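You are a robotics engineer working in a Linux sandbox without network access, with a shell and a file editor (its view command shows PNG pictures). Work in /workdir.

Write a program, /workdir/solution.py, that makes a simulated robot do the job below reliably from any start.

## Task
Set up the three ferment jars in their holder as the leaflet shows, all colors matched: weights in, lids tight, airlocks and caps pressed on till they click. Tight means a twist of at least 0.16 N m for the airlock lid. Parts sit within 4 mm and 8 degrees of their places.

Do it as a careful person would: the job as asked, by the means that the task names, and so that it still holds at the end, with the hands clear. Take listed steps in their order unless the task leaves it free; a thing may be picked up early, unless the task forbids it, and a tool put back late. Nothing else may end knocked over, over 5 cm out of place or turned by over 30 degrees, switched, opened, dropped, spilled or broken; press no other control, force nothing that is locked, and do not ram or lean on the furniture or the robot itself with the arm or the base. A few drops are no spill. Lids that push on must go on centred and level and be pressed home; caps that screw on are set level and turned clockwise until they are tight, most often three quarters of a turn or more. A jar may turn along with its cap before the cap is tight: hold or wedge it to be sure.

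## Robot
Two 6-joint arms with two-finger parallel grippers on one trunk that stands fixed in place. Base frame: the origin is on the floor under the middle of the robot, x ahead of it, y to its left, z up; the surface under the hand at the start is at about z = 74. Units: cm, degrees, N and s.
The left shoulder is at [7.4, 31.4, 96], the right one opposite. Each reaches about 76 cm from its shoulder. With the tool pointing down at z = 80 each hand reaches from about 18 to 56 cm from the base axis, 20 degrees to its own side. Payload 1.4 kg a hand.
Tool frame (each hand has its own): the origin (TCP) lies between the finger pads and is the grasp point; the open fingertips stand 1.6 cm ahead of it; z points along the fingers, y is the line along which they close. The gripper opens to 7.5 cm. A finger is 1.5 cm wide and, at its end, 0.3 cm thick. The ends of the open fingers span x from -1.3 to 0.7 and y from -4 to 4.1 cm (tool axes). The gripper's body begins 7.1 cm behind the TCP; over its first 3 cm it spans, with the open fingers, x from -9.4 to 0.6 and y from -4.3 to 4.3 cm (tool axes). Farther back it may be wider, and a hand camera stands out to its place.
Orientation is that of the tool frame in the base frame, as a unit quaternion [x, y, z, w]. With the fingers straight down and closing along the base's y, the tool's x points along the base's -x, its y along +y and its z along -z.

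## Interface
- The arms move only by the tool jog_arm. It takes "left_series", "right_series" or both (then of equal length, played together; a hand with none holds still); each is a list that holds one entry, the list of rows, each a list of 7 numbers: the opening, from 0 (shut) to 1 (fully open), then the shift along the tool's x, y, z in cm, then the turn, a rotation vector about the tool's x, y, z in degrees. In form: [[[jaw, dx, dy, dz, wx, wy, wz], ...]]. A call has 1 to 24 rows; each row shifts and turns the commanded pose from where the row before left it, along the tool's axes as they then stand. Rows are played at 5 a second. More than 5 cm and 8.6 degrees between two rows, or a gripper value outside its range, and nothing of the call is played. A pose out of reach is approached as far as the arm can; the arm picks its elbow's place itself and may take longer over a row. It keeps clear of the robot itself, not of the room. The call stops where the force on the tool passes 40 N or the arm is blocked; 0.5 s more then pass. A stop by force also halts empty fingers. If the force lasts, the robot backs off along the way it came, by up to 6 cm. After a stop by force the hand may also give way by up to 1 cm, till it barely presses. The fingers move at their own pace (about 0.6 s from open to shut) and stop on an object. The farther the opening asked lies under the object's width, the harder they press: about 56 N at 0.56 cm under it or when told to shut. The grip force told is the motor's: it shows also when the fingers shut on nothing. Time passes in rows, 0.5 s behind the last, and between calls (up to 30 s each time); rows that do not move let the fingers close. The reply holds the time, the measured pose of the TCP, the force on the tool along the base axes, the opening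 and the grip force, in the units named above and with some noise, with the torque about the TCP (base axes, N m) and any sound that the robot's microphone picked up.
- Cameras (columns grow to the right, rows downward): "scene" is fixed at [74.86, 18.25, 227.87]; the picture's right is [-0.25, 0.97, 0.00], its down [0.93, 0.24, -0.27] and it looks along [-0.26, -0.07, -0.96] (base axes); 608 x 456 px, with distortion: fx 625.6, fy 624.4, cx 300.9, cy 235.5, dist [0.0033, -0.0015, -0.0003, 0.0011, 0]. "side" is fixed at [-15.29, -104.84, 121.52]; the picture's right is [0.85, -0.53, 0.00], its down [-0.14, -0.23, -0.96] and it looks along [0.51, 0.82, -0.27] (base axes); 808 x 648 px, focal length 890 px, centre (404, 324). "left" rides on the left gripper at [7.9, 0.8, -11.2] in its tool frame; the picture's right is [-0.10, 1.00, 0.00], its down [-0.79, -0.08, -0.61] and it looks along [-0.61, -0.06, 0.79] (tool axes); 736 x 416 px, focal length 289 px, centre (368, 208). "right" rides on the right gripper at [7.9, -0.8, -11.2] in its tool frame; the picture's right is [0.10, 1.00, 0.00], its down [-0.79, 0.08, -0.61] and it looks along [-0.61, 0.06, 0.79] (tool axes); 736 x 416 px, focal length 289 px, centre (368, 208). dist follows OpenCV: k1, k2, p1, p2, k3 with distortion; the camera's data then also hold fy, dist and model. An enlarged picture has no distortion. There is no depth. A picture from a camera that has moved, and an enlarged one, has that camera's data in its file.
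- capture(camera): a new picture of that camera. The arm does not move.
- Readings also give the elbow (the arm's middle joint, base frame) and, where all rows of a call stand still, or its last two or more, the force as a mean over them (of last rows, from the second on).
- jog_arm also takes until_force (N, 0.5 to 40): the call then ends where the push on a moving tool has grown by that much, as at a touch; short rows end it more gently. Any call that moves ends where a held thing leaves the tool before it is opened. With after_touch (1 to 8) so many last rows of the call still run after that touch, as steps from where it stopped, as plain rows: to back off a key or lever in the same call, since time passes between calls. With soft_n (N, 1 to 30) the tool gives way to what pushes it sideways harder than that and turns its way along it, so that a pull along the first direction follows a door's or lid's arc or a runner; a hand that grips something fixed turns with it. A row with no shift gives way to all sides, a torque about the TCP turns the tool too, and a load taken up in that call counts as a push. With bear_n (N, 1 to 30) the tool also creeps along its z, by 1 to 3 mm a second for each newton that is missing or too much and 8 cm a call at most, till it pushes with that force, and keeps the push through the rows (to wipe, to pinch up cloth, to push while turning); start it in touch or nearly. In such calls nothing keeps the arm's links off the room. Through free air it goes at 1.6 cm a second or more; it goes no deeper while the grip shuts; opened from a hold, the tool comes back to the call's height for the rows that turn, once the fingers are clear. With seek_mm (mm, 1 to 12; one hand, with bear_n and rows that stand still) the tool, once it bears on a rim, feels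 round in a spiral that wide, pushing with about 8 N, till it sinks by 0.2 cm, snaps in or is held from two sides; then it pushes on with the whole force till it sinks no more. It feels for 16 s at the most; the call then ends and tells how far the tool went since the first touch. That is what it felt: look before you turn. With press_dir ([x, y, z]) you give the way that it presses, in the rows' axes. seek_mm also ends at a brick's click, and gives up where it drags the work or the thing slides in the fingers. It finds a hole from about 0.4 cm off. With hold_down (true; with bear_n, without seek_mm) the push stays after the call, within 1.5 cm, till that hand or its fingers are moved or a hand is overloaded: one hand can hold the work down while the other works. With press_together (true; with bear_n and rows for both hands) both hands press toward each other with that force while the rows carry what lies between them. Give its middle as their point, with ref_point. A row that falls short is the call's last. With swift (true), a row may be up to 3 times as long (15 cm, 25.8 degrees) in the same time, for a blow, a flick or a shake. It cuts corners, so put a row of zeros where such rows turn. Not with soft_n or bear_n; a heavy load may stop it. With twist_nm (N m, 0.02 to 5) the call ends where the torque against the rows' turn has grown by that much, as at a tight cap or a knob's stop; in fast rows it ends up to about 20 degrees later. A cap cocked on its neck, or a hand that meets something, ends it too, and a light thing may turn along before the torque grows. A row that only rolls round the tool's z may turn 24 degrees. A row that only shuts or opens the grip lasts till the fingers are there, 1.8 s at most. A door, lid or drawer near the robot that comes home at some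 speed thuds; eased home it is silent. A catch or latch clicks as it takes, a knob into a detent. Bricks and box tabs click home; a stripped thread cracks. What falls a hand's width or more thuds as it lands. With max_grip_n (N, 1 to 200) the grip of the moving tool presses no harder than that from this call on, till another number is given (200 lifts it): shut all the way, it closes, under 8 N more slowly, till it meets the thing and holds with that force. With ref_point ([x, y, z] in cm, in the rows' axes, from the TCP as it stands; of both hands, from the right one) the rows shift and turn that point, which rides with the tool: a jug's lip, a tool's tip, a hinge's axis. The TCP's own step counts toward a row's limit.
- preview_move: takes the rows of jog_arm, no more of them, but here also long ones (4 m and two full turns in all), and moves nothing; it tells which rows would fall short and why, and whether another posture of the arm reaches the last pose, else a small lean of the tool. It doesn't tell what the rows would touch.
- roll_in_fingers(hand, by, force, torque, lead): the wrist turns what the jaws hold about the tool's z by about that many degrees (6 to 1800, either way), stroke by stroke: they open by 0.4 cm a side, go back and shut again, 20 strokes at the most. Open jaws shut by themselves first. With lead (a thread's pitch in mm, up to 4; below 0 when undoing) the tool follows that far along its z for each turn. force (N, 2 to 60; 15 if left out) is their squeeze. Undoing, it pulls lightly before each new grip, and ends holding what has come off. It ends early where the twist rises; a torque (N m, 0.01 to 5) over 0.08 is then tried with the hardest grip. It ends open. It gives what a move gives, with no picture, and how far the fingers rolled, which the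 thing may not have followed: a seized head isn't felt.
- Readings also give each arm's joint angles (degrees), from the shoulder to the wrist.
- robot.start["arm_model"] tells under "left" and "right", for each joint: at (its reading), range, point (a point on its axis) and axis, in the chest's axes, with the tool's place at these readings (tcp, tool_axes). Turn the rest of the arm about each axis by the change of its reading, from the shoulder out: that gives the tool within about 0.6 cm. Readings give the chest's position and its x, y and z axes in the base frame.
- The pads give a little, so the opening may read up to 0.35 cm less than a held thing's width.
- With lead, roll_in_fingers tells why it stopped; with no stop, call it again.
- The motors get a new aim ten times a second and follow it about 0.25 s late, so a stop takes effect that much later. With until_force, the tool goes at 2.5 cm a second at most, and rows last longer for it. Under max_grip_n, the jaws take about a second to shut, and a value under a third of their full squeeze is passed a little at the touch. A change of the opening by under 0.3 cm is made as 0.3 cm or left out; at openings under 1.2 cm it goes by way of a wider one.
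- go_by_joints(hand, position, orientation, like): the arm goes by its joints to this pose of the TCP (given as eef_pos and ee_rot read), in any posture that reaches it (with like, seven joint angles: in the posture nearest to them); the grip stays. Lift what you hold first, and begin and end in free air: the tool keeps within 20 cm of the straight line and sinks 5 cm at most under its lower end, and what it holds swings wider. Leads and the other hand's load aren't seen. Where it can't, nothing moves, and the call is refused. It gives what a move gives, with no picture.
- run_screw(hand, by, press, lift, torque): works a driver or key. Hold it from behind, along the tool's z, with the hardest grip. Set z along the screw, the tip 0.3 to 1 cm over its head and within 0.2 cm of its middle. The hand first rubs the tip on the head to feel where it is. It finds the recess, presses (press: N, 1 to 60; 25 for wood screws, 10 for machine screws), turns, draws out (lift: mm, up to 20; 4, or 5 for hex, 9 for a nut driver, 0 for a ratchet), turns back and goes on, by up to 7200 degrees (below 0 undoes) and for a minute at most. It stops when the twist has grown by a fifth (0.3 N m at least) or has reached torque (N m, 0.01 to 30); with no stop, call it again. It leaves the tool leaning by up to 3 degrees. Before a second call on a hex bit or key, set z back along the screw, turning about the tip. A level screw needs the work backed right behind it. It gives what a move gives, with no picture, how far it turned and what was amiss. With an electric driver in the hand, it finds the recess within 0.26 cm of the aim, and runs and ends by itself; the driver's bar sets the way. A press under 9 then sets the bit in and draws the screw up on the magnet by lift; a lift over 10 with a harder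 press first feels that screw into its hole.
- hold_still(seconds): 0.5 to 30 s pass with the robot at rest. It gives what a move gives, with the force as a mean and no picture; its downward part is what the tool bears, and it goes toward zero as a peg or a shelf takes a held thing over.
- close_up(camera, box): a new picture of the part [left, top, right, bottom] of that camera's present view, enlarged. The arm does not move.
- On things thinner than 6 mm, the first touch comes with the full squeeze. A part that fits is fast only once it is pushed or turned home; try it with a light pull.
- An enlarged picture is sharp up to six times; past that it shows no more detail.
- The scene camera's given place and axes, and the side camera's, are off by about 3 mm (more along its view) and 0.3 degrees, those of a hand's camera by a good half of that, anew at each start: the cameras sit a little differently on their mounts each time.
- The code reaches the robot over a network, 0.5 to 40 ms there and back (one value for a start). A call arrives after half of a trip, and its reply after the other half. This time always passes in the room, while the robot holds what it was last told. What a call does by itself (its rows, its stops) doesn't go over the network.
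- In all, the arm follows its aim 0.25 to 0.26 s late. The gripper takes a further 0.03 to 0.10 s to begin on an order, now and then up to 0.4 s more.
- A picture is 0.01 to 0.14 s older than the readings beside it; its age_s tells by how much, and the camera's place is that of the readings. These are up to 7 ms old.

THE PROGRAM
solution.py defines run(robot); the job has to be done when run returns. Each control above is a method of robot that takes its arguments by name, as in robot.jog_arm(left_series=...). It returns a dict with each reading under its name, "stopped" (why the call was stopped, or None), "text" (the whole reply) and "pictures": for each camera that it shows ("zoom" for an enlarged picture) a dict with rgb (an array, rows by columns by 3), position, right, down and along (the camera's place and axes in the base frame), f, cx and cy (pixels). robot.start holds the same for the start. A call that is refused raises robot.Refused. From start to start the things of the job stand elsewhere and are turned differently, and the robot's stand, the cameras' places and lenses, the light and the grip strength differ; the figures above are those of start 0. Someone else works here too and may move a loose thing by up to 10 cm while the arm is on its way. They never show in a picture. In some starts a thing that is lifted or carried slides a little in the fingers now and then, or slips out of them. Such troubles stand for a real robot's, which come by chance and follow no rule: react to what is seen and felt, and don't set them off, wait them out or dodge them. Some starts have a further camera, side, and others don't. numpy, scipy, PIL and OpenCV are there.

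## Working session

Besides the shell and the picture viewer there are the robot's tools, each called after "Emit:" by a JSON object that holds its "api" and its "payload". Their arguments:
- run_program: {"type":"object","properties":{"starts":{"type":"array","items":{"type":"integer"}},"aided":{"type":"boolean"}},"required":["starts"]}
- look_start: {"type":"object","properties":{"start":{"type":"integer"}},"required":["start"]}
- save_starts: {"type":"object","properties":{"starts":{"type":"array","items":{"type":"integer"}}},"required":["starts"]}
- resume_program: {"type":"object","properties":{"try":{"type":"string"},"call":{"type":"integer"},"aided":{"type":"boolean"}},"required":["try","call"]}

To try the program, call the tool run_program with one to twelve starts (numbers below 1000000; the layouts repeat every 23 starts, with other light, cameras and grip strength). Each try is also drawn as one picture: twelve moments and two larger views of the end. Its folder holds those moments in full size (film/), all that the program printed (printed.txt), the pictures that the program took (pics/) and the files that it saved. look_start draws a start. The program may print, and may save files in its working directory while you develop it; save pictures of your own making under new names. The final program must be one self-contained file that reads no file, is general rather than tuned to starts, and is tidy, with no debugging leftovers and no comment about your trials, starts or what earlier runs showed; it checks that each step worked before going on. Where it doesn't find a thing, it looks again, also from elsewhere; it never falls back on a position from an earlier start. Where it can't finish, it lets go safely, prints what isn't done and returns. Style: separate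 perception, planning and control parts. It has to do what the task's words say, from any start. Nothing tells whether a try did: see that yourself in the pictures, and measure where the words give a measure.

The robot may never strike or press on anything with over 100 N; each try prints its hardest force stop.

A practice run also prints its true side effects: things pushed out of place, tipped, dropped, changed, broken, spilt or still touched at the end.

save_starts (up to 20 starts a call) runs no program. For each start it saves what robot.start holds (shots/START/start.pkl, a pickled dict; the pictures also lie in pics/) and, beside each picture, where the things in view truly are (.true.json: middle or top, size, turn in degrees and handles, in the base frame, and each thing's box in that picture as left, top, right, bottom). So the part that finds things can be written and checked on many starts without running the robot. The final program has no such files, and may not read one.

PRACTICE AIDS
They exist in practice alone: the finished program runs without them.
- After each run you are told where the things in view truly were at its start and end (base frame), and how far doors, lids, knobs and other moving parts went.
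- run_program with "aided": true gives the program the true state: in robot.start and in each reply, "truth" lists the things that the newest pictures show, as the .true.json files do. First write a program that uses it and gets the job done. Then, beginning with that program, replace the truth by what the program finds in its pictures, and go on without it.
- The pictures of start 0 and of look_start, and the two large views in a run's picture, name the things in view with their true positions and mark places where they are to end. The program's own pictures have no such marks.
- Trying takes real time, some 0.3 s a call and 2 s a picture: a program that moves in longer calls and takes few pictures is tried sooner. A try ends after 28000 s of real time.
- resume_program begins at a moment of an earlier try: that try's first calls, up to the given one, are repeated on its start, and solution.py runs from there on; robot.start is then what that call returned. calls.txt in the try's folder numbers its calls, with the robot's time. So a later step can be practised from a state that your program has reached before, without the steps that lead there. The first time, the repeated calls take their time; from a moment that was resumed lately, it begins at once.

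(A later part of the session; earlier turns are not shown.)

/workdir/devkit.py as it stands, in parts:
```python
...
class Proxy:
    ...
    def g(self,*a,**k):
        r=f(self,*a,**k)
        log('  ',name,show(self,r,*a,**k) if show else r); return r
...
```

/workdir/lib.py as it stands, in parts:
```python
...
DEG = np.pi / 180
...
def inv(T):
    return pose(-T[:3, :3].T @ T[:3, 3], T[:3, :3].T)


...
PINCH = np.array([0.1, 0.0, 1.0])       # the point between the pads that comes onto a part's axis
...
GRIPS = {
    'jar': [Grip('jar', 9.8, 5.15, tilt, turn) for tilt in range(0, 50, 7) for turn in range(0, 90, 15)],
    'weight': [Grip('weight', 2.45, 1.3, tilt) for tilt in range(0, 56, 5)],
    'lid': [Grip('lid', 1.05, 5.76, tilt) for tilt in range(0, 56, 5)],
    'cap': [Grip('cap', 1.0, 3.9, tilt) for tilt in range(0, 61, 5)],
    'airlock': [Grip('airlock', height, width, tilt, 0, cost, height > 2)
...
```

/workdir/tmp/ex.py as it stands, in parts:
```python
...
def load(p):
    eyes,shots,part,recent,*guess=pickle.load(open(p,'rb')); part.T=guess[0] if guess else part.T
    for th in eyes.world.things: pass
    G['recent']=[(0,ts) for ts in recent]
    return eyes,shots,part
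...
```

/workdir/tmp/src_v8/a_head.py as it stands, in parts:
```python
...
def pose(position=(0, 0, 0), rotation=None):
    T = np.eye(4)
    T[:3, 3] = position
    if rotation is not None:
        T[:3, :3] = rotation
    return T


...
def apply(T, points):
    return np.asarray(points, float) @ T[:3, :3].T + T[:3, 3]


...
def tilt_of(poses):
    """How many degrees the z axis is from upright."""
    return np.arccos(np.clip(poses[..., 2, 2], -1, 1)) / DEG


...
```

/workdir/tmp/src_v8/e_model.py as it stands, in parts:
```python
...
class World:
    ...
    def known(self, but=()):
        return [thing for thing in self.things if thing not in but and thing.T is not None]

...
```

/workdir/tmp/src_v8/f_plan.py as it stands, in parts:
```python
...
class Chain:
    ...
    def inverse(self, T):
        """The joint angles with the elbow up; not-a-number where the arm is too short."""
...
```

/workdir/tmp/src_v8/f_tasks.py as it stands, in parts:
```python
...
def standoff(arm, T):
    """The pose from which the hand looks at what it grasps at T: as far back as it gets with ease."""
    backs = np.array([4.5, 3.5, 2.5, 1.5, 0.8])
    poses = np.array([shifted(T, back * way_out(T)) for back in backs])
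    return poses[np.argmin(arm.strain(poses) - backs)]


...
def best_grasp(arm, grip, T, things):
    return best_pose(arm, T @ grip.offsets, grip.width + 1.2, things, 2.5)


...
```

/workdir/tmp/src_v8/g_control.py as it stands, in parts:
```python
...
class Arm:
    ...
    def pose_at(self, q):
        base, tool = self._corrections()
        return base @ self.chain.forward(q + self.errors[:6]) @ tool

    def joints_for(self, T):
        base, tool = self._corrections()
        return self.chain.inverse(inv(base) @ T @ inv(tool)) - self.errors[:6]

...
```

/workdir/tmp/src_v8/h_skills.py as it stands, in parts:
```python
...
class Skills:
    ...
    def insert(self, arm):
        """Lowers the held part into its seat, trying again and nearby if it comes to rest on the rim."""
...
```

```bash
cd /workdir && sed -n 330,565p src/e_model.py
```

```text
        return (self.below(part).T if below is None else below) @ pose((x, y, SPECS[part.kind].seat))

    def put_in_seat(self, part, fitted):
        """Notes that a part rests in its place, and from now on moves with the holder."""
        part.base, part.seated, part.fitted, part.upset = self.holder, True, fitted, False
        part.T = shifted(self.seat(part), UP * (0 if fitted else SPECS[part.kind].rest))

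    def loose(self):
        return [thing for thing in self.known() if thing.kind in SPECS and thing.base is None]

    def fixed_to(self, thing):
        return [thing] + [other for other in self.known() if other.base is thing]

    def missing(self):
        return [thing for thing in self.things if thing.local is None]


class Eyes:
    """Takes pictures and keeps the world and the calibration up to date with them."""

    def __init__(self, robot, world, calibration, arms):
        self.robot, self.world, self.calibration, self.arms = robot, world, calibration, arms
        self.scene = SceneCamera(robot.start['pictures']['scene'], calibration)
        self.gains = {}

    def shoot(self, camera, points=None, most=3.0):
        """A picture; enlarged, by most at the most, to what it takes to show these points."""
        if points is None:
            picture = self.robot.capture(camera=camera.name)['pictures'][camera.name]
        else:
            view = View(camera.lens, camera.pose_at(camera.q) @ camera.mount)
            size = np.array(view.size, float)
            pixels = np.clip(view.project(points), 0, size)
            span = size * np.clip((np.ptp(pixels, axis=0) / size).max(), 1 / most, 1)
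            low = np.clip((pixels.min(0) + pixels.max(0) - span) / 2, 0, size - span)
            corners = [int(value) for value in np.r_[low, low + span]]
            picture = self.robot.close_up(camera=camera.name, box=corners)['pictures']['zoom']
        if camera is not self.scene:
            camera.locate(View(picture).camera @ inv(camera.mount))
        return Shot(camera, picture, self.arms)

    def overview(self):
        """Enlarged pictures of the whole table from the fixed camera."""
        return [self.shoot(self.scene, box((22, y, TABLE), (76, y + 44, TABLE + 2)), 4) for y in (-52, -14, 24)]

    def sights(self, shots):
        for name in {shot.camera.name for shot in shots} - set(self.gains):
            self.gains[name] = colour_balance([shot.view() for shot in shots if shot.camera.name == name])
        return [Sight(shot, self.gains[shot.camera.name]) for shot in shots]

    def fit_board(self, shot, board):
        group, doubt = self.world.fixed_to(board), self.calibration.expectation(shot, board)
        effort = (3, 2000) if np.diag(doubt)[:2].max() > 0.5 ** 2 else (1, 300)
        return search_pose([shot.view(self.world.known(group))], Group(group), board.T, np.linalg.inv(doubt), 0.5, *effort)

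    def calibrate(self, shots, boards):
        """Refines the cameras' poses and the boards' places, beginning with the most telling pictures.

        Gives the boards that ought to show but are not where they were thought to be.
        """
        pairs, merits = [], {}
        for shot, board in itertools.product(shots, (board for board in boards if board.local is not None)):
            group = self.world.fixed_to(board)
            length = seen_edges(shot.view(self.world.known(group)), Group(group), board.T, 1.0)[3].sum()
            if length > 35:
                pairs.append((length * (self.fit_board(shot, board).merit - 0.3 if len(shots) > 1 else 1), shot, board))
        for _, shot, board in sorted(pairs, key=first, reverse=True):
            fit = self.fit_board(shot, board)
            merits[board] = max(merits.get(board, 0), fit.merit)
            if fit.merit > 0.35 and fit.surprise < 30:
                self.calibration.update(shot, board, fit)
        return [board for board, merit in merits.items() if merit <= 0.35]

    def follow_boards(self, shots):
        """Calibrates, and allows for boards having been nudged. Gives those that have gone farther."""
        for board in self.world.boards:
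            self.calibration.loosen(board, 0.08, 0.3)
        strayed = self.calibrate(shots, self.world.boards)
        if strayed and all(shot.hand for shot in shots):
            second = self.shoot(self.scene, np.vstack([apply(board.T, 1.2 * board.shape.corners) for board in strayed]), 4)
            shots, strayed = [second, *shots], self.calibrate([second], strayed)
        for board in strayed:
            self.calibration.loosen(board, 1.0, 3.0)
        return self.calibrate(shots, strayed)

    def find_board(self, sights, board):
        """Finds the holder or a tray roughly, with the camera that shows it best."""
        x, y, top = BOARD_SIZES[board.kind]
        pattern, yaws = (HOLDER_PATTERN, 360) if board is self.world.holder else (board_pattern(x / 2, y / 2), 180)
        taken = [other.T for other in self.world.boards if other.local is not None]
        best = (None, 0.25)
        for name in ('scene', 'left', 'right'):
            own = [sight for sight in sights if sight.shot.camera.name == name]
            if own and best[1] < 0.5:
                found = find_flat(own, pattern, TABLE + top, np.arange(0, yaws, 6) * DEG, taken)
                best = max(best, found, key=lambda pair: pair[1])
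        board.T = best[0]
        self.calibration.loosen(board, 1.0, 2.0)

    def tell_trays_apart(self, shots):
        """The trays differ in their width and in the stands that one of them has, more likely at its far side."""
        def merit(tray, place, T):
            doubts = [(shot.view(), self.calibration.expectation(shot, place)) for shot in shots]
            return sum(search_pose([view], tray.shape, T, np.linalg.inv(doubt), 0.6, 1, 500).score for view, doubt in doubts
                       if view.shows(apply(place.T, place.shape.extent)).mean() > 0.6)

        trays, best = self.world.trays, {}
        for tray, place in itertools.product(trays, trays):
            poses = [place.T @ pose(rotation=rot(UP * k * np.pi / 2)) for k in range(4)]
            best[tray, place] = max(((merit(tray, place, T) + 0.1 * T[0, 0], T) for T in poses), key=first)
        places = max(itertools.permutations(trays), key=lambda places: sum(best[pair][0] for pair in zip(trays, places)))
        for tray, place in zip(trays, places):
            tray.T = best[tray, place][1]

    def find_leaflet(self, sights):
        leaflet = self.world.leaflet
        near = [sight for sight in sights if sight.shot.hand]
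        T, score = find_flat(near, LEAFLET_PATTERN, TABLE + 0.3, np.arange(-45, 46, 3) * DEG)
        if score > 0.3:
            views = clearest_views([sight.shot.view() for sight in near], leaflet.shape, T)
            leaflet.T = search_pose(views, leaflet.shape, T, spread((0.5, 1.5, 0.05), (0.1, 0.1, 1.5)), 1.0, 2, 600).T

    def find_parts(self, sights, parts):
        for part in sorted(parts, key=lambda part: -part.shape.radius):
            part.T = find_part(sights, part, self.world.known([part]))

    def forget_moved(self, sights):
        """Forgets the places of the loose parts whose colours no longer show there. Gives these parts."""
        gone = []
        for part in self.world.loose():
            shares = [colour_share(sight, part, self.world.known([part])) for sight in sights]
            if max((share for share in shares if share is not None), default=1) < 0.2:
                gone.append(part)
        for part in gone:
            part.lose()
        return gone

    def make_out(self, shots):
        """Finds whatever is missing or has moved in pictures of the whole table."""
        world, sights = self.world, self.sights(shots)
        for board in self.follow_boards(shots):
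            board.lose()
        for boards in ([world.holder], world.trays):
            lost = [board for board in boards if board.local is None]
            for board in lost:
                for sight in sights:
                    sight.account_for(())
                self.find_board(sights, board)
            if lost and boards is world.trays and all(tray.local is not None for tray in boards):
                self.tell_trays_apart(shots)
            self.calibrate(shots, lost)
        for sight in sights:
            sight.account_for(())
        if world.leaflet.local is None:
            self.find_leaflet(sights)
        self.forget_moved(sights)
        self.find_parts(sights, [thing for thing in world.missing() if thing.kind in SPECS])
        for thing in world.missing():
            thing.upset = True

    def watch(self, arm):
        """Looks round with a hand, and anew for loose parts that have moved. Tells if the holder is in its place."""
        shots = [self.shoot(arm)]
        strayed = self.follow_boards(shots)
        sights = self.sights(shots)
        self.find_parts(sights, self.forget_moved(sights))
        return self.world.holder not in strayed

    def measure(self, shots, thing, information):
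        """Fits a thing, with whatever is fixed to it, near where it is thought to be."""
        group = self.world.fixed_to(thing)
        views = [shot.view(self.world.known(group)) for shot in shots]
        shape, spacing = (Group(group), 0.3) if thing.kind in BOARD_SIZES else (thing.shape, 0.15)
        fits = [search_pose(views, shape, thing.T, information, spacing, 4, 1500)]
        if fits[0].score < 0.42:
            fits.append(search_pose(views, shape, thing.T, information / 3, spacing, 8, 4000))
        return max(fits, key=lambda fit: fit.score - 0.004 * surprise(fit.T, thing.T, information) ** 0.8)

    def inspect(self, arm, part):
        """Measures a part that the hand is about to take or has just set down. One of another colour does not count."""
        shot = self.shoot(arm, apply(part.T, 1.15 * part.shape.corners - (0, 0, 0.3)), 3)
        doubt = (0.2, 0.25, 1.5, 1) if part.seated else (0.4, 0.25, 4, 8)
        fit = self.measure([shot], part, pose_doubt(part, part.T, *doubt))
        return fit if colour_lead(self.sights([shot]), part, fit.T, self.world.known([part])) > -0.1 else Fit(part.T)

    def examine(self, shots, part, guess):
        """Settles from close-ups how a part lies that may have fallen any way."""
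        T = tell_pose(self.sights(shots), part, guess, self.world.known([part]))
        if T is None:
            part.lose()
        else:
            part.T, part.upset = T, False

    def measure_held(self, shots, arm, slide):
        """Measures how a part sits between the fingers, where it may have slid by about that much."""
        part, T = arm.held, arm.T
        information = spread((slide, 0.15, slide), (1.5, 15 * slide, 2.0), T[:3, :3])
        if part.kind != 'jar':
            information[3:, 3:] += np.outer(part.T[:3, 2], part.T[:3, 2]) / (0.5 * DEG) ** 2
        lever = transport(apply(T, PINCH) - part.T[:3, 3])
        return self.measure(shots, part, lever.T @ information @ lever)

    def find_in_hand(self, cameras, arm):
        """Measures anew a part that may have swung far round between the fingers."""
        part, start, pinch, fits = arm.held, arm.held.T, apply(arm.T, PINCH), []
        around = pinch + (0.8 * part.shape.reach + 1) * box((-1, -1, -1), (1, 1, 1))
        shots = [self.shoot(camera, around, 4) for camera in cameras]
        for angle in range(-100, 101, 20):
            part.T = turned(start, angle * DEG * arm.T[:3, 1], pinch)
            fit = self.measure_held(shots, arm, 0.5)
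            fits.append((fit.merit * fit.length / (fit.length + 10) - 0.0005 * abs(angle), fit))
        part.T = start
        return max(fits, key=first)[1]

    def view_seat(self, part, arm, spotter):
        """Shots of a part at its seat, by the hand and by a spotter, and that seat as the hand's camera has it.

        The spotter's shot is shifted till both show the thing below the part at the same place.
        """
        world, below = self.world, self.world.below(part)
        around = apply(world.seat(part), box((-5, -6, 0), (5, 5, 2))) if below is world.holder else apply(below.T, below.shape.extent)
        region = np.vstack([apply(part.T, 1.1 * part.shape.extent), around[around[:, 2] > around[:, 2].max() - 7.2]])
        shots = [self.shoot(arm, region, 4)]
        doubt = spread(0.2, 0.4) if below is world.holder else pose_doubt(below, below.T, 0.17, 0.12, 0.8, 1)
        T = self.measure(shots, below, doubt).T
        if spotter:
            shot = self.shoot(spotter, region, 6)
            fit = self.measure([shot], below, np.linalg.inv(self.calibration.expectation(shot, below) + np.linalg.inv(spread(0.15, 0.3))))
            if fit.score > 0.25:
                shot.correction = T @ inv(fit.T)
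                shots.append(shot)
        return shots, world.seat(part, T)
```

```bash
cd /workdir && cat L; ls tries 2>/dev/null | tail -3; ls; cat devkit.py
```

```text
#!/bin/sh
# L run from to [grep -v pattern]
sed -E "s/[\"'](left|right) joints allow[^]]*\]',? ?//g; s/'head pan, tilt': '[^']*',? ?//; s/'[0-9.]+ times;[^']*': '',? ?//; s/'taken': '',? ?//; s/,? ?'hardest press of base[^']*': '[^']*'//" /workdir/runs/$1/dev.txt | grep -Ev "ODD [a-z_]+ \{\}" | awk -v a=${2:-0} -v b=${3:-99999} '{n=substr($1,2)+0; if(n>=a&&n<=b)print}' | grep -Ev "${4:-XXXX}" | sed -E 's/ +/ /g; s/\[ /[/g; s/ \]/]/g' | cut -c1-190
L
__pycache__
ana_play.py
bench.py
build.sh
dev.py
devkit.py
ed.py
exp_block.py
exp_body.py
exp_cache.py
exp_col.py
exp_det.py
exp_dims.py
exp_err.py
exp_err2.py
exp_far.py
exp_fine.py
exp_fine2.py
exp_fr.py
exp_full.py
exp_g.py
exp_k.py
exp_lid.py
exp_one.py
exp_parts.py
exp_plan.py
exp_plan2.py
exp_play.py
exp_prof.py
exp_run1.py
exp_run2.py
exp_stroke.py
exp_tune.py
exp_upset.py
exp_w.py
kin.py
lib.py
looks.pkl
pics
replay.py
resume.json
runs
shots
showlook.py
showlook2.py
solution.py
src
start0
tmp
tools.py
use.sh
"""Dev harness: logging of looks, checkpoints, truth."""
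import sys, os, pickle, json, time, traceback
sys.path.insert(0,'/workdir')
import lib
from lib import *
np.set_printoptions(precision=2,suppress=True,linewidth=200)
G=dict(robot=None,calls=0,truth={},n=0,clock=0.0,reply=None,all=[])
LOG=open('dev.txt','a',buffering=1) if os.path.basename(os.getcwd())[0].isdigit() else sys.stdout
def log(*a): print('[%d %.0fs]'%(G['calls'],G['clock']),*a,file=LOG)
class Proxy:
    def __getattr__(self,name):
        if name.startswith('__'): raise AttributeError(name)
        f=getattr(G['robot'],name)
        if not callable(f) or isinstance(f,type): return f
        def call(**k):
            r=f(**k); G['calls']+=1; G['clock']=r.get('clock',G['clock']); G['reply']=r
            if r.get('truth'):
                G['last']=r['truth']; G['recent']=[x for x in G.get('recent',[]) if x[0]>=G['calls']-1]+[(G['calls'],r['truth'])]
            odd={x:str(r[x])[:110] for x in r if r[x] is not None and not x.startswith(('left_','right_','chest')) and x not in ('text','clock','pictures','truth','taken') and 'joints allow' not in x and 'head pan' not in x and 'times; it' not in x and 'stops so far' not in x}
            if odd: log('ODD',name,odd)
            return r
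        return call
def sname(sh):
    for k,v in SHAPES.items():
        if v is sh: return k
    return float(2*np.abs(sh.hulls[0].points[:,1]).min())
_search=lib.search_pose
def search(views,shape,mean,information,*a,**k):
    fit=_search(views,shape,mean,information,*a,**k)
    caller=sys._getframe(1).f_code.co_name
    if caller=='measure' or (caller=='fit_board' and G.get('on')):
        tag=sys._getframe(2 if caller=='measure' else 3).f_code.co_name; G['n']+=1
        members=[(sname(s),T) for s,T in shape.members] if isinstance(shape,Group) else [(sname(shape),np.eye(4))]
        pickle.dump(dict(n=G['n'],call=G['calls'],tag=tag,views=[dict(png=cv2.imencode('.jpg',v.rgb,[cv2.IMWRITE_JPEG_QUALITY,97])[1],focal=v.focal,centre=v.centre,camera=v.camera,blockers=[(sname(s),T) for s,T in v.blockers]) for v in views],
            members=members,mean=mean,information=information,T=fit.T,score=fit.score,truth=G.get('last')),open('looks.pkl','ab'))
        d=difference(fit.T,mean); mid=SHAPES[members[0][0]].middle
        log('   look',G['n'],tag,members[0][0],'x%d'%len(views),'score %.2f len %.0f surp %.1f'%(fit.score,fit.length,fit.surprise),apply(fit.T,mid)-apply(mean,mid),np.round(d[3:]/DEG,1))
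    return fit
lib.search_pose=search
def traced(cls,name,show=None):
    f=getattr(cls,name)
    def g(self,*a,**k):
        r=f(self,*a,**k)
        log('  ',name,show(self,r,*a,**k) if show else r); return r
    setattr(cls,name,g)
def checkpoint(job,name):
    pickle.dump((job,G['calls']),open(f'ck_{G["calls"]}.pkl','wb')); log('CHECKPOINT',name)
def begin(robot):
    G['robot']=robot
    if robot.start.get('clock',1)>0:
        import glob
        cfg=json.load(open('/workdir/resume.json')); s=os.getcwd().split('start')[-1]
        job,G['calls']=pickle.load(open(cfg[s],'rb')); G['on']=True
        return job,True
    return Job(Proxy()),False

def true(name,near):
    c=[t for t in G.get('last') or [] if name==t['name'] or (name=='jar' and 'ferment jar' in t['name'])]
    if not c: return None
    t=min(c,key=lambda t:np.linalg.norm(np.array(t['centre'][:2])-near[:2]))
    return '%s yaw %s tilt %s z %s'%(t['centre'],t['yaw'],t['tilt'],t['foot_top_z'])
START=int(os.getcwd().split('start')[-1]) if 'start' in os.getcwd() else -1
```

```bash
cd /workdir && ./L 027_start168 755 790 | head -40; ls runs/027_start168 | head -30; grep -n "leant" runs/027_start168/dev.txt | head -3 | cut -c1-400; sed -n 760,775p runs/027_start168/calls.txt | cut -c1-200
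```

```text
[757 1116s] look 307 follow_boards parts tray x1 score 0.71 len 77 surp 0.4 [0.11 0.04 0.01] [-0. -0.1 0.1]
[757 1116s] look 308 follow_boards holder x1 score 0.47 len 77 surp 6.5 [0.21 -0.13 -0.16] [-0.2 -0.3 -0.]
[757 1116s] post_spotter right
[758 1116s] look 309 view_seat airlock x1 score 0.54 len 15 surp 0.1 [-0.05 0.01 -0.01] [-0. 0.1 -0.]
[759 1116s] look 310 view_seat airlock x1 score 0.59 len 15 surp 1.6 [-0.02 0.06 -0.22] [-0. 0. 0.]
[759 1116s] look 311 confirm cap x2 score 0.52 len 28 surp 0.0 [-0.02 -0.02 0.] [-0.3 0.2 0.]
[759 1116s] confirm orange cap est [-0.02 -0.02 0.] lean 0.3 TRUE [0. 0. -0.18] tilt 0/0
[759 1116s] CHECKPOINT purple cap
[759 1116s] HOLD purple cap right h1.0 t30 at [38.83 -32.93 74.81]
[762 1124s] look 312 follow_boards holder x1 score 0.51 len 153 surp 3.2 [-0.2 -0.01 0.07] [0.2 0.2 -0.3]
[762 1124s] look 313 follow_boards parts tray x1 score 0.64 len 58 surp 6.6 [-0.1 -0.33 -0.08] [0.1 0.2 -0.]
[763 1124s] look 314 inspect cap x1 score 0.58 len 15 surp 0.6 [0.09 -0.3 0.] [0.6 0.5 -0.]
[770 1131s] look 315 inspect cap x1 score 0.32 len 13 surp 4.5 [0.43 0.28 0.37] [-2.9 1.2 0.]
[770 1131s] look 316 inspect cap x1 score 0.32 len 14 surp 2.7 [0.4 0.22 0.65] [0.7 -0.8 0.]
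[770 1131s] centre_fingers purple cap shift [0. 0. 0.] miss [-0.19 0.21 -0.03] turn 0.3 q [-12. 28. 123. 26. 61. -85.]
[771 1134s] PRINT purple cap: the fingers closed to 1.3 cm on the purple cap
[774 1138s] HOLD purple cap right h1.0 t35 at [38.91 -33.22 74.81]
[776 1140s] look 317 follow_boards holder x1 score 0.53 len 182 surp 2.4 [-0.09 0.02 0.11] [0.2 0.1 -0.4]
[776 1140s] look 318 follow_boards parts tray x1 score 0.66 len 66 surp 0.7 [0.02 -0.11 0.] [-0. 0. -0.1]
[777 1140s] look 319 inspect cap x1 score 0.22 len 14 surp 4.4 [0.45 0.49 0.32] [-0.2 0.4 0.]
[777 1140s] look 320 inspect cap x1 score 0.25 len 15 surp 2.5 [0.63 0.71 0.3] [1.9 -1.7 -0.]
[777 1140s] PRINT purple cap: the purple cap is not where it was
[777 1140s] SURVEY missing ['purple cap']
calls.txt
ck_135.pkl
ck_169.pkl
ck_19.pkl
ck_201.pkl
ck_241.pkl
ck_313.pkl
ck_390.pkl
ck_476.pkl
ck_531.pkl
ck_56.pkl
ck_591.pkl
ck_705.pkl
ck_759.pkl
ck_99.pkl
dev.txt
ex_715.pkl
ex_824.pkl
ex_854.pkl
film
film.png
looks.pkl
pics
printed.txt
solution.py
434:[613 924s] ODD jog_arm {'the right forearm leant on something, up to 7 N': ''}
436:[616 926s] ODD jog_arm {'the right forearm leant on something, up to 19 N': ''}
437:[617 927s] ODD jog_arm {'the right forearm leant on something, up to 18 N': ''}
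760 1121.5 s jog_arm
761 1124.5 s jog_arm
762 1124.5 s capture
763 1125.0 s close_up
764 1127.0 s jog_arm
765 1127.7 s jog_arm
766 1128.7 s jog_arm
767 1129.4 s jog_arm
768 1130.1 s jog_arm
769 1130.8 s jog_arm
770 1130.9 s close_up
771 1134.5 s jog_arm
772 1135.4 s jog_arm
773 1136.5 s jog_arm
774 1138.1 s jog_arm
775 1139.5 s jog_arm
```

```bash
cd /workdir && sed -n '/^def cap_shape/,/^def /p;/^def gripper_shape/,/^def \|^class /p;/^def airlock_shape/,/^def /p' src/b_shapes.py; sed -n '/^class Fit/,/^def /p;/^def search_pose/,/^def /p;/^def seen_edges/,/^def /p' src/c_vision.py; sed -n '/^class View/,/^class \|^def /p' src/c_vision.py
```

```text
def cap_shape():
    shape = Shape()
    shape.loft([(0, 1.95), (1.18, 1.95), (1.33, 1.8)], paint='own')
    shape.hollow(1.72, 1.1)
    return shape


def weight_shape():
def airlock_shape():
    shape = Shape()
    shape.loft([(3.6, 1.6), (7.03, 1.6)], 0.6, (0, 0.3), paint='clear')
    shape.loft([(0, 0.3), (0.3, 0.5), (1.38, 0.5)], crease=0.2, paint='own')
    shape.loft([(1.38, 0.9), (2.1, 1.62), (3.6, 1.62)], crease=(0.3, 0.5, 1), paint='own')
    return shape


def jar_shape():
def gripper_shape(width):
    """The hand in its tool frame, with the fingers that far apart."""
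    shape = Shape()
    tip = [(0.7, 1.6, 0, 0.25), (-0.9, 1.6, 0, 0.25), (0.7, -2.0, 0.1, 0.9), (-4.5, -2.0, 0.1, 0.9)]
    root = tip[2:] + [(-9.6, -4.4, 0.2, 1.6), (-9.6, -5.6, 0.2, 2.3), (0.7, -5.6, 0.2, 2.4), (0.7, -7.1, 0.2, 2.4)]
    for side in (-1, 1):
        for piece in (tip, root):
            shape.solid([(x, side * (width / 2 + y), z) for x, z, *faces in piece for y in faces])
    shape.solid(box((-9.4, -4.3, -9.5), (0.7, 4.3, -6.4)))
    shape.solid(box((-9.0, -2.9, -20.0), (-1.5, 2.9, -9.5)))
    return shape


def surface_points(hull, spacing):
def seen_edges(view, shape, T, spacing):
    """The visible edge points of a shape, with their pixels, normals in the picture and weights."""
    points, tangents, weights = shape.edges(apply(inv(T), view.eye), spacing)
    points, tangents = apply(T, points), tangents @ T[:3, :3].T
    seen = view.shows(points)
    points, tangents, weights = points[seen], tangents[seen], weights[seen]
    pixels = view.project(points)
    run = view.project(points + 0.01 * tangents) - pixels
    length = np.linalg.norm(run, axis=1) * 100 * view.depth(points) / view.focal[0]
    return points, pixels, unit(run) @ [[0, 1], [-1, 0]], weights * np.minimum(length, 1)


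def edge_profiles(view, pixels, normals, reach, step):
class Fit:
    """A fitted pose, what the picture alone tells of it, and how much of the outline was found."""

    def __init__(self, T, information=np.zeros((6, 6)), score=0.0, length=0.0, surprise=0.0):
        self.T, self.information, self.score, self.length, self.surprise = T, information, score, length, surprise
        self.merit = score - 0.004 * surprise


class EdgeMatch:
    """The edges that one picture has near those of a shape, looked for at a sharpness of width cm."""

    def __init__(self, view, shape, T, width, spacing):
        self.view, self.spacing = view, spacing
        points, self.pixels, self.normals, self.weights = seen_edges(view, shape, T, spacing)
        self.local = apply(inv(T), points)
        scale = view.scale(T[:3, 3])
        self.width = max(width * scale, 0.8)
        self.noise = max(self.width, 0.03 * scale) ** 2 * max(1.0, 1.0 / spacing)
        if len(points):
            step = max(0.64, 0.012 * scale, self.width / 3)
            reach = int(3 * self.width / step) + 2
            self.at, self.height = edge_peaks(*edge_profiles(view, self.pixels, self.normals, reach, step))

    def pull(self, T):
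        """The information that these edges give on the pose, their pull on it, and the length of them found."""
        points = apply(T, self.local)
        gaps = self.at - ((self.view.project(points) - self.pixels) * self.normals).sum(1)[:, None]
        match = self.height * np.exp(-0.5 * (gaps / self.width) ** 2)
        total = match.sum(1)
        J = pixel_jacobian(self.view, points, self.normals, T[:3, 3])
        weighted = J.T * self.weights * total / (total + 0.15) / self.noise
        return weighted @ J, weighted @ ((match * gaps).sum(1) / (total + 1e-9)), self.weights @ match.max(1) * self.spacing


def fit_pose(views, shape, start, information, mean=None, slack=0.3, spacing=0.2):
def search_pose(views, shape, mean, information, spacing=0.2, tries=3, count=1500):
    """Fits the shape from the most promising of many poses drawn from what is known of it."""
    draws = np.random.default_rng(0).normal(size=(count, 6)) @ np.linalg.cholesky(np.linalg.inv(information)).T
    draws = np.vstack([np.zeros(6), 1.3 * draws])
    turns = Rotation.from_rotvec(draws[:, 3:]).as_matrix().transpose(0, 2, 1)
    promise, shifts, slack = 0, [], 0
    for view in views:
        points, pixels, normals, weights = seen_edges(view, shape, mean, 2 * spacing)
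        if len(points) < 8:
            continue
        pick = np.linspace(0, len(points) - 1, min(len(points), 60 + 100 // len(views))).astype(int)
        at = view.project((points[pick] - mean[:3, 3]) @ turns + (mean[:3, 3] + draws[:, :3])[:, None])
        scale = view.scale(mean[:3, 3])
        shifts.append(((at - pixels[pick]) * normals[pick]).sum(-1) / scale)
        step = float(np.clip(shifts[-1].std() / 7, max(1 / scale, 0.05), max(1.5 / scale, 0.3)))
        image, across = view.features(round(0.8 * step * scale, 1)), normals[pick] * step * scale
        change = ((sample(image, at + across) - sample(image, at - across)) ** 2).sum(-1)
        promise = promise + change / (change + 0.15 ** 2) @ weights[pick] * len(points) / len(pick)
        slack = max(slack, 1.5 * step)
    if not shifts:
        return Fit(mean)
    shifts, starts = np.hstack(shifts), []
    for i in np.argsort(-promise)[:60]:
        if len(starts) < tries and all(np.abs(shifts[i] - shifts[j]).mean() > slack for j in starts):
            starts.append(i)
    fits = [fit_pose(views, shape, stepped(mean, draws[i]), information, mean, slack, spacing) for i in starts]
    return max(fits, key=lambda fit: fit.merit)
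class View:
    """A picture with its camera. blockers lists (shape, pose) of what may hide things in it."""

    def __init__(self, picture, camera=None, blockers=()):
        self.rgb = picture['rgb']
        self.size = self.rgb.shape[1::-1]
        self.focal = np.array([picture['f'], picture.get('fy', picture['f'])], float)
        self.centre = np.array([picture['cx'], picture['cy']], float) - 0.5
        if camera is None:
            u, _, vt = np.linalg.svd(np.column_stack([picture[k] for k in ('right', 'down', 'along')]))
            camera = pose(picture['position'], u @ vt)
        self.camera = camera
        self.blockers = list(blockers)

    @property
    def eye(self):
        return self.camera[:3, 3]

    def depth(self, points):
        return (points - self.eye) @ self.camera[:3, 2]

    def project(self, points):
        R = self.camera[:3, :3]
        x, y, z = R.T @ np.reshape(points, (-1, 3)).T - (self.eye @ R)[:, None]
        z = np.maximum(z, 0.1)
        pixels = np.stack([x / z * self.focal[0] + self.centre[0], y / z * self.focal[1] + self.centre[1]], -1)
        return pixels.reshape(np.shape(points)[:-1] + (2,))

    def rays(self, pixels):
        flat = (np.asarray(pixels, float) - self.centre) / self.focal
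        return unit(np.concatenate([flat, np.ones_like(flat[..., :1])], -1) @ self.camera[:3, :3].T)

    def on_plane(self, pixels, z):
        rays = self.rays(pixels)
        return self.eye + rays * (z - self.eye[2]) / np.minimum(rays[..., 2:], -1e-3)

    def scale(self, point):
        """Pixels per cm at that point."""
        return self.focal[0] / max(self.depth(point), 1.0)

    def shows(self, points, border=2, margin=0.15):
        pixels = self.project(points)
        seen = ((pixels > border) & (pixels < np.array(self.size) - 1 - border)).all(-1) & (self.depth(points) > 2)
        rays = unit(points - self.eye)
        for shape, T in self.blockers:
            towards = T[:3, 3] - self.eye
            if ((rays @ towards) ** 2 > towards @ towards - (shape.reach + 0.5) ** 2).any():
                seen &= ~shape.hides(-towards @ T[:3, :3], (points - T[:3, 3]) @ T[:3, :3], margin)
        return seen

    @functools.lru_cache(14)
    def features(self, blur):
        """Brightness and two colour ratios, all logarithmic, so that shade changes only the first."""
        logs = cv2.log(cv2.GaussianBlur(self.rgb.astype(np.float32), (0, 0), blur) + 18)
        return cv2.transform(logs, np.array([[0.2, 0.2, 0.2], [1.6, -1.6, 0], [0, 1.2, -1.2]]))


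def sample(image, pixels):
```

```bash
cd /workdir && ls runs/027_start168/pics | awk '$0>="760" && $0<"778"' | head -20; cat > tmp/a168.py <<'EOF'
import sys; sys.path.insert(0,'/workdir')
from devkit import *
job,c=pickle.load(open('runs/027_start168/ck_759.pkl','rb'))
w=job.world; arm=job.arms[1]
part=[p for p in w.parts['cap'] if p.colour=='purple'][0]
grip=[g for g in GRIPS['cap'] if g.tilt==30][0]
cost,goal=best_grasp(arm,grip,part.T,w.known([part]))
s=standoff(arm,goal)
print('cost',cost,'goal q',arm.joints_for(goal)/DEG,'standoff q',arm.joints_for(s)/DEG, s[:3,3]-goal[:3,3])
print('from q',arm.q/DEG)
print(goal)
import glob
for f in sorted(glob.glob('runs/027_start168/pics/76*json')+glob.glob('runs/027_start168/pics/770*json')):
    d=json.load(open(f)); 
    if 'position' not in d: print(f,d.keys()); continue
    cam=pose(d['position'],np.column_stack([d[k] for k in ('right','down','along')]))
    T=cam@inv(arm.mount); q=arm.chain.inverse(T); print(f,q/DEG,apply(arm.pose_at(q),PINCH))
print(apply(goal,PINCH),apply(s,PINCH))
for t in w.known([part]): 
    if np.linalg.norm(t.T[:2,3]-part.T[:2,3])<20: print(t,t.T[:3,3],tilt_of(t.T))
EOF
python tmp/a168.py
```

```text
761_zoom.json
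761_zoom.png
763_right.json
763_right.png
764_zoom.json
764_zoom.png
766_left.json
766_left.png
767_zoom.json
767_zoom.png
771_left.json
771_left.png
772_zoom.json
772_zoom.png
776_zoom.json
776_zoom.png
cost 0.03473538937273517 goal q [-11.85  30.1  119.27  32.34  61.59 -95.27] standoff q [-13.83  24.03 116.07  42.72  61.68 -97.55] [-0.21 -1.12  4.35]
from q [ 26.39  -1.31 127.33  -5.61  59.04 -17.3 ]
[[ -0.15  -0.98   0.09  38.75]
 [ -0.86   0.17   0.48 -33.31]
 [ -0.49  -0.    -0.87  76.73]
 [  0.     0.     0.     1.  ]]
runs/027_start168/pics/761_zoom.json [40.91   nan   nan   nan 94.14   nan] [nan nan nan]
runs/027_start168/pics/763_right.json [ 29.85  27.83 108.29  30.99  84.07 -21.18] [ 37.85 -11.81  80.3 ]
runs/027_start168/pics/764_zoom.json [ 29.85  27.85 108.28  30.99  84.06 -21.19] [ 37.84 -11.81  80.29]
runs/027_start168/pics/766_left.json [ 46.98    nan    nan    nan 109.22    nan] [nan nan nan]
runs/027_start168/pics/767_zoom.json [ 46.98    nan    nan    nan 109.24    nan] [nan nan nan]
[ 38.83 -32.91  75.81] [ 38.61 -34.03  80.17]
parts tray [ 48.85 -26.38  74.  ] 0.0
green cap [ 38.39 -23.27  74.99] 1.6829072052933078
```

```bash
cd /workdir && ls runs/027_start168/pics | awk '$0>="776" && $0<"800"' | grep json; sed -i "s#glob.glob('runs/027_start168/pics/76\*json')+glob.glob('runs/027_start168/pics/770\*json')#glob.glob('runs/027_start168/pics/7[789]*json')#" tmp/a168.py; python tmp/a168.py | tail -22
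```

```text
776_zoom.json
781_left.json
783_right.json
784_zoom.json
785_zoom.json
790_zoom.json
791_zoom.json
796_zoom.json
797_zoom.json
cost 0.03473538937273517 goal q [-11.85  30.1  119.27  32.34  61.59 -95.27] standoff q [-13.83  24.03 116.07  42.72  61.68 -97.55] [-0.21 -1.12  4.35]
from q [ 26.39  -1.31 127.33  -5.61  59.04 -17.3 ]
[[ -0.15  -0.98   0.09  38.75]
 [ -0.86   0.17   0.48 -33.31]
 [ -0.49  -0.    -0.87  76.73]
 [  0.     0.     0.     1.  ]]
runs/027_start168/pics/771_left.json [ 35.18  40.6   89.64  31.69 108.3   52.57] [45.4  -4.85 79.67]
runs/027_start168/pics/772_zoom.json [ 35.18  40.6   89.64  31.69 108.3   52.58] [45.4  -4.85 79.67]
runs/027_start168/pics/776_zoom.json [ 33.42  46.12  91.71  22.3  106.65  51.13] [46.65 -5.3  75.18]
runs/027_start168/pics/781_left.json [ 44.4     nan    nan    nan 111.91    nan] [nan nan nan]
runs/027_start168/pics/783_right.json [ 26.44  -1.27 127.17  -5.53  59.05 -17.31] [40.26 -4.29 97.32]
runs/027_start168/pics/784_zoom.json [ 44.43    nan    nan    nan 111.91    nan] [nan nan nan]
runs/027_start168/pics/785_zoom.json [ 26.44  -1.26 127.16  -5.51  59.04 -17.32] [40.26 -4.28 97.32]
runs/027_start168/pics/790_zoom.json [ 44.4     nan    nan    nan 112.42    nan] [nan nan nan]
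runs/027_start168/pics/791_zoom.json [ 26.47  -1.28 127.2   -5.52  59.05 -17.32] [40.23 -4.27 97.31]
runs/027_start168/pics/796_zoom.json [ 44.8     nan    nan    nan 113.91    nan] [nan nan nan]
runs/027_start168/pics/797_zoom.json [ 26.49  -1.3  127.25  -5.53  59.04 -17.32] [40.21 -4.27 97.29]
[ 38.83 -32.91  75.81] [ 38.61 -34.03  80.17]
parts tray [ 48.85 -26.38  74.  ] 0.0
green cap [ 38.39 -23.27  74.99] 1.6829072052933078
```

```bash
cd /workdir && sed -i "s#7\[789\]\*json#8[01]*json#" tmp/a168.py; python tmp/a168.py | tail -12
```

```text
 [ -0.49  -0.    -0.87  76.73]
 [  0.     0.     0.     1.  ]]
runs/027_start168/pics/803_zoom.json [ 44.88    nan    nan    nan 114.34    nan] [nan nan nan]
runs/027_start168/pics/804_zoom.json [ 26.51  -1.29 127.29  -5.58  59.04 -17.31] [40.19 -4.26 97.27]
runs/027_start168/pics/811_left.json [ 45.83    nan    nan    nan 114.07    nan] [nan nan nan]
runs/027_start168/pics/812_zoom.json [ 45.83    nan    nan    nan 114.09    nan] [nan nan nan]
runs/027_start168/pics/813_zoom.json [ 26.53  -1.33 127.34  -5.59  59.03 -17.33] [40.16 -4.25 97.26]
runs/027_start168/pics/816_right.json [-14.02  26.33 116.81  43.64  62.52 -97.51] [ 36.99 -34.    78.68]
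runs/027_start168/pics/817_zoom.json [-14.01  26.32 116.81  43.6   62.53 -97.49] [ 37.   -34.    78.68]
[ 38.83 -32.91  75.81] [ 38.61 -34.03  80.17]
parts tray [ 48.85 -26.38  74.  ] 0.0
green cap [ 38.39 -23.27  74.99] 1.6829072052933078
```

```bash
cd /workdir && cat > tmp/leads.py <<'EOF'
import sys,glob; sys.path.insert(0,'/workdir')
from devkit import *
M=[]
for d in sorted(glob.glob('runs/027_start*')):
    for f in sorted(glob.glob(d+'/ck_*.pkl'),key=lambda s:int(s.split('ck_')[1][:-4])):
        job,c=pickle.load(open(f,'rb'))
        for a in job.arms:
            m=a.lead.mean(0)/DEG; M.append(m)
            if np.abs(m).max()>0.75: print(d,c,a.name,m,a.load)
M=np.array(M); print(np.percentile(M,[1,5,50,95,99],axis=0))
EOF
python tmp/leads.py
```

```text
runs/027_start160 538 right [ 0.06 -1.28  0.27 -0.07  0.55 -0.14] 0.0
runs/027_start160 574 right [-0.06 -1.47  0.35  0.21  0.42 -0.11] 0.0
runs/027_start160 641 right [ 0.06 -1.49  0.19  0.68  0.35 -0.48] 0.0
runs/027_start160 690 right [-0.02 -1.31  0.19  0.45  0.3  -0.48] 0.0
runs/027_start160 740 right [ 0.16 -1.61  0.3   0.14  0.38 -0.16] 0.0
runs/027_start161 582 right [-0.74  1.17 -0.69  0.2   0.56 -0.22] 0.0
runs/027_start161 642 right [-0.6   0.68 -0.47 -0.11  0.89  0.11] 0.0
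runs/027_start161 682 right [-0.46  0.45 -0.38  0.06  0.89  0.11] 0.0
runs/027_start162 520 right [ 0.15 -0.5  -0.48  0.79 -0.23  0.21] 0.0
runs/027_start162 581 right [ 0.36 -0.72 -0.56  0.8   0.23  0.09] 0.0
runs/027_start162 633 right [ 0.32 -0.51 -0.69  0.88  0.3  -0.03] 0.0
runs/027_start162 770 right [ 0.37 -0.24 -1.24  1.25  0.38 -0.04] 0.0
runs/027_start162 816 right [ 0.3  -0.18 -1.24  1.11  0.29 -0.  ] 0.0
runs/027_start162 861 right [ 0.38 -0.28 -1.27  1.34  0.35 -0.02] 0.0
runs/027_start163 441 right [-0.05 -1.02  0.45  0.23  0.21 -0.45] 0.0
runs/027_start163 523 right [-0.45 -0.97  0.73  0.19  0.32 -0.36] 0.0
runs/027_start163 596 right [-0.29 -1.03  0.57  0.59  0.19 -0.23] 0.0
runs/027_start163 653 right [ 0.04 -1.14  0.7   0.45  0.33 -0.44] 0.0
runs/027_start163 695 right [-0.01 -0.43  0.39  0.95  0.74  0.09] 0.0
runs/027_start163 737 right [-0.22 -0.59  0.23  0.95  0.45 -0.16] 0.0
runs/027_start163 835 right [ 0.06 -0.88 -0.19  0.85  0.51 -0.14] 0.0
runs/027_start164 532 right [-0.17 -0.12 -1.05  1.1   0.28  0.42] 0.0
runs/027_start164 579 right [-0.28  0.11 -1.22  1.57 -0.03  0.35] 0.0
runs/027_start164 617 right [-0.2   0.28 -1.62  1.59  0.03  0.57] 0.0
runs/027_start164 653 right [-0.16 -0.14 -1.45  1.33  0.01  0.53] 0.0
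runs/027_start164 774 right [-0.21  0.22 -1.83  1.5   0.11  0.41] 0.0
runs/027_start165 480 right [ 0.15 -0.12 -0.36  0.86  0.32  0.07] 0.0
runs/027_start165 542 right [ 0.19 -0.37 -0.05  0.8   0.37  0.23] 0.0
runs/027_start165 581 right [ 0.16 -0.4  -0.05  0.89  0.34  0.43] 0.0
runs/027_start166 65 left [-0.14 -0.2  -0.13 -0.83 -0.03  0.02] 0.0
runs/027_start166 175 left [-0.35 -0.1  -0.26 -0.89 -0.1  -0.15] 0.0
runs/027_start166 540 right [ 0.5  -0.56 -0.61  0.85  0.05  0.01] 0.0
runs/027_start166 624 right [ 0.89 -0.62  0.15  0.51  0.17  0.23] 0.0
runs/027_start166 667 right [ 0.87 -0.39 -0.66  1.24  0.46  0.17] 0.0
runs/027_start166 722 right [ 0.76 -0.64 -0.66  1.16  0.44  0.04] 0.0
runs/027_start166 763 right [ 0.76 -0.64 -0.66  0.92  0.44  0.04] 0.0
runs/027_start166 803 right [ 0.76 -0.73 -0.66  0.74  0.44  0.15] 0.0
runs/027_start167 601 right [-0.77  0.7  -1.01  0.82  0.68  0.14] 0.0
runs/027_start167 641 right [-0.91  0.89 -0.86  1.01  0.75  0.03] 0.0
runs/027_start167 701 right [-0.8   0.56 -0.85  1.18  0.59 -0.06] 0.0
runs/027_start167 798 right [-0.85  1.54 -2.24  1.66  0.58 -0.19] 0.0
runs/027_start167 840 right [-0.68  1.08 -2.08  1.51  0.78 -0.19] 0.0
runs/027_start167 1058 right [-0.48  0.81 -1.75  1.38  1.04 -0.13] 0.0
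runs/027_start168 313 right [-0.08 -0.38  0.48 -0.76 -0.03  0.05] 0.0
runs/027_start168 390 right [-0.01 -0.54  0.84 -0.63  0.38  0.29] 0.0
runs/027_start168 531 right [ 0.29 -0.19  0.02  0.38  0.9   0.13] 0.0
runs/027_start168 705 right [ 0.76  2.51  0.99  1.06 -0.1  -0.05] 0.0
runs/027_start168 759 right [ 0.28  1.58  0.66  0.49 -0.61 -0.07] 0.0
runs/027_start169 290 right [-0.64  0.02 -0.77  0.2   0.78 -0.06] 0.0
runs/027_start169 322 right [-0.81 -0.17 -0.82  0.2   0.69 -0.06] 0.0
runs/027_start169 356 right [-0.73 -0.31 -0.82  0.19  0.71  0.11] 0.0
runs/027_start169 466 right [-0.93 -0.02 -1.09  0.42  0.81 -0.48] 0.0
runs/027_start169 565 right [-0.88  0.79 -1.7   0.41  1.4  -0.3 ] 0.0
runs/027_start169 650 right [-0.54  0.22 -1.83  0.6   1.09  0.08] 0.0
runs/027_start169 909 right [-0.02 -0.45  0.26 -0.93 -0.19 -0.14] 0.0
runs/027_start169 962 right [ 0.02 -0.42  0.41 -0.96 -0.35 -0.19] 0.0
runs/027_start170 508 right [-0.89  0.   -0.08  0.35  0.46 -0.07] 0.0
runs/027_start170 571 right [-1.04 -0.41  0.28  0.33  0.47 -0.14] 0.0
runs/027_start170 751 right [-0.92  0.04 -0.17  0.63  0.52  0.04] 0.0
runs/027_start170 849 left [ 0.03 -0.79  0.25 -0.5   0.    0.53] 0.0
runs/027_start170 849 right [-0.91 -0.09 -0.05  0.45  0.6   0.13] 0.0
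[[-0.91 -1.29 -1.78 -0.79 -0.39 -0.47]
 [-0.62 -0.59 -0.82 -0.52 -0.23 -0.27]
 [-0.03 -0.11 -0.04 -0.05  0.01  0.04]
 [ 0.18  0.34  0.4   0.93  0.6   0.42]
 [ 0.76  1.12  0.68  1.5   0.89  0.6 ]]
```

```bash
cd /workdir; grep -l "go_by_joints\|preview_move" *.py tmp/*.py; grep -rh "preview_move\|go_by_joints" runs/*/calls.txt | head -3
```

```text
exp_block.py
exp_body.py
25 19.2 s preview_move
7 16.8 s go_by_joints
11 23.1 s go_by_joints
```

```bash
cd /workdir && grep -E "twist|ODD" runs/027_start164/dev.txt | cut -c1-260 | sed -n 1,45p
```

```text
[280 393s]    twist 150 of 150 stiff False tq [0.1  0.02 0.05] F [-3.5 -0.1  1.4] w 5.68
[286 409s]    twist 150 of 150 stiff False tq [ 0.08 -0.13  0.08] F [ 0.5 -1.2  2.8] w 5.70
[292 424s]    twist 150 of 150 stiff False tq [0.09 0.05 0.08] F [-4.7 -0.1  2.1] w 5.72
[298 438s] ODD jog_arm {'stopped': 'stopped in row 11 (left hand): the torque grew by the amount asked; the commanded pose is now the measured one', 'stopped in row 11 (left hand)': 'the torque grew by the amount asked; the commanded pose is now the measured o
[298 438s]    twist 76 of 150 stiff True tq [ 0.06 -0.1  -0.03] F [ 0.3 -0.4 -0.1] w 5.68
[304 448s] ODD jog_arm {'stopped': 'stopped in row 4 (left hand): the torque grew by the amount asked; the commanded pose is now the measured one', 'stopped in row 4 (left hand)': 'the torque grew by the amount asked; the commanded pose is now the measured one
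[304 448s]    twist 5 of 40 stiff True tq [0.05 0.05 0.  ] F [0.9 0.5 0.5] w 5.70
[356 526s]    twist 180 of 180 stiff False tq [0.03 0.07 0.09] F [ 1.1 -0.1  1.5] w 5.62
[363 544s]    twist 180 of 180 stiff False tq [-0.15 -0.18  0.  ] F [-1.7  0.8  0.2] w 5.62
[370 561s] ODD jog_arm {'stopped': 'stopped in row 24 (left hand): the torque grew by the amount asked; the commanded pose is now the measured one', 'stopped in row 24 (left hand)': 'the torque grew by the amount asked; the commanded pose is now the measured o
[370 561s]    twist 169 of 180 stiff True tq [ 0.   -0.01 -0.03] F [-0.2  0.3 -0.2] w 5.64
[376 574s] ODD jog_arm {'stopped': 'stopped in row 6 (left hand): the torque grew by the amount asked; the commanded pose is now the measured one', 'stopped in row 6 (left hand)': 'the torque grew by the amount asked; the commanded pose is now the measured one
[376 574s]    twist 8 of 40 stiff True tq [0.08 0.06 0.04] F [1.  0.3 0.1] w 5.72
[439 667s]    twist 180 of 180 stiff False tq [-0.12 -0.14  0.07] F [-1.5  1.4  2.7] w 5.68
[445 685s]    twist 180 of 180 stiff False tq [0.02 0.01 0.07] F [ 1.5 -2.9  0.7] w 5.68
[452 704s] ODD jog_arm {'stopped': 'stopped in row 24 (left hand): the torque grew by the amount asked; the commanded pose is now the measured one', 'stopped in row 24 (left hand)': 'the torque grew by the amount asked; the commanded pose is now the measured o
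[452 704s]    twist 172 of 180 stiff True tq [ 0.01 -0.04 -0.04] F [-0.5 -1.6  0.2] w 5.68
[458 715s] ODD jog_arm {'stopped': 'stopped in row 4 (left hand): the torque grew by the amount asked; the commanded pose is now the measured one', 'stopped in row 4 (left hand)': 'the torque grew by the amount asked; the commanded pose is now the measured one
[458 715s]    twist 4 of 40 stiff True tq [ 0.06  0.12 -0.01] F [0.5 0.7 0.9] w 5.62
[526 799s] ODD jog_arm {'heard': 'snap'}
[573 855s] ODD jog_arm {'heard': 'snap'}
[611 905s] ODD jog_arm {'heard': 'snap'}
[647 954s] ODD jog_arm {'heard': 'snap'}
[768 1065s] ODD jog_arm {'heard': 'snap'}
[813 1119s] ODD jog_arm {'heard': 'snap'}
```

```bash
cd /workdir && grep -n -B3 -A6 "go_by_joints\|preview_move" exp_block.py exp_body.py | cut -c1-220; grep -l "preview_move\|go_by_joints" runs/*/calls.txt; for d in $(grep -l "preview_move\|go_by_joints" runs/*/calls.txt); do grep -h -i -A3 "preview\|by_joints\|GO" $(dirname $d)/printed.txt $(dirname $d)/dev.txt 2>/dev/null | cut -c1-900 | head -12; done
```

```text
exp_block.py-15-    def reset(name):
exp_block.py-16-        # a deliberate joint move makes the commanded pose known again
exp_block.py-17-        arm.play(aims([2,0])+[arm.joints_for(T0)]*2)
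exp_block.py:18:        r=job.eyes.robot.go_by_joints(hand='right',position=arm.chain.forward(arm.joints_for(T0))[:3,3].tolist(),orientation=Rotation.from_matrix(arm.chain.forward(arm.joints_for(T0))[:3,:3]).as_quat().to
exp_block.py-19-        arm.read(r); arm.aim=arm.joints_for(T0); log('   reset',(arm.q-arm.aim)/DEG)
exp_block.py-20-        arm.play([q0+(arm.aim-q0)*.3,q0]+aims([3,3]))
exp_block.py-21-    if START==24:
exp_block.py-22-        tr('slow',aims(np.linspace(3,26,24))); reset('')
exp_block.py-23-        tr('pulse20',aims([7,11,15,18,20,20,20,16,12,8,4])); reset('')
exp_block.py-24-        tr('pulse26',aims([7,11,15,19,23,26,26,26,22,18,14,10,6])); reset('')
--
exp_body.py-18-        before=arm.chain.forward(arm.motors); rows=[]
exp_body.py-19-        for after in arm.chain.forward(route):
exp_body.py-20-            st=inv(before)@after; rows.append([5/7.5,*st[:3,3].tolist(),*(rotvec(st)/DEG).tolist()]); before=after
exp_body.py:21:        try: r=robot.preview_move(**{arm.name+'_series':[rows]})
exp_body.py-22-        except robot.Refused as e: print('refused',e); continue
exp_body.py-23-        n+=1
exp_body.py-24-        out.append((arm.name,route,{k:v for k,v in r.items() if k!='pictures'}))
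exp_body.py-25-        if n<6: print(T[:3,3],d,r['text'])
exp_body.py-26-    pickle.dump((job,out),open('body.pkl','wb'))
runs/005_start3/calls.txt
runs/016_start24/calls.txt
runs/016_start27/calls.txt
runs/023_start100/calls.txt
```

```bash
cd /workdir && for d in runs/027_start*; do echo $d $(grep -o "^\[[0-9]*.*'stopped': 'stopped in row [0-9]* ([a-z]*" $d/dev.txt | sed -E "s/^\[([0-9]+).*\((.)[a-z]*/\1\2/" | tr '\n' ' '); done; cat runs/027_start*/dev.txt | grep ODD | grep -v "'stopped'\|heard\|leant\|hardest" | sed -E 's/^\[[^]]*\]//; s/[0-9.]+/N/g' | cut -c1-200 | sort | uniq -c | sort -rn | head -20
```

```text
runs/027_start160 311l 317l 394l 400l 481l 487l
runs/027_start161 311l 317l 380l 386l 466l 473l
runs/027_start162 311l 317l 395l 401l 482l 491l
runs/027_start163 338l 347l 427l 433l 508l 514l
runs/027_start164 298l 304l 370l 376l 452l 458l
runs/027_start165 306l 312l 382l 388l 464l 471l 612r
runs/027_start166 354l 361l 427l 434l 524l 531l
runs/027_start167 74l 391l 397l 496l 502l 587l 593l
runs/027_start168 299l 305l 376l 382l 462l 468l 659r
runs/027_start169 78l 189l 450l 458l 551l 557l 633r 642r
runs/027_start170 319l 326l 407l 413l 494l 500l
runs/027_start171 199l 353r 362r 426r 432r 500l 509l
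      1  ODD jog_arm {'right hand out of reach, approached as far as the arm can': 'row N (row N: joint N at its end (N is at the shoulder); short by N cm and N degrees)'}
```

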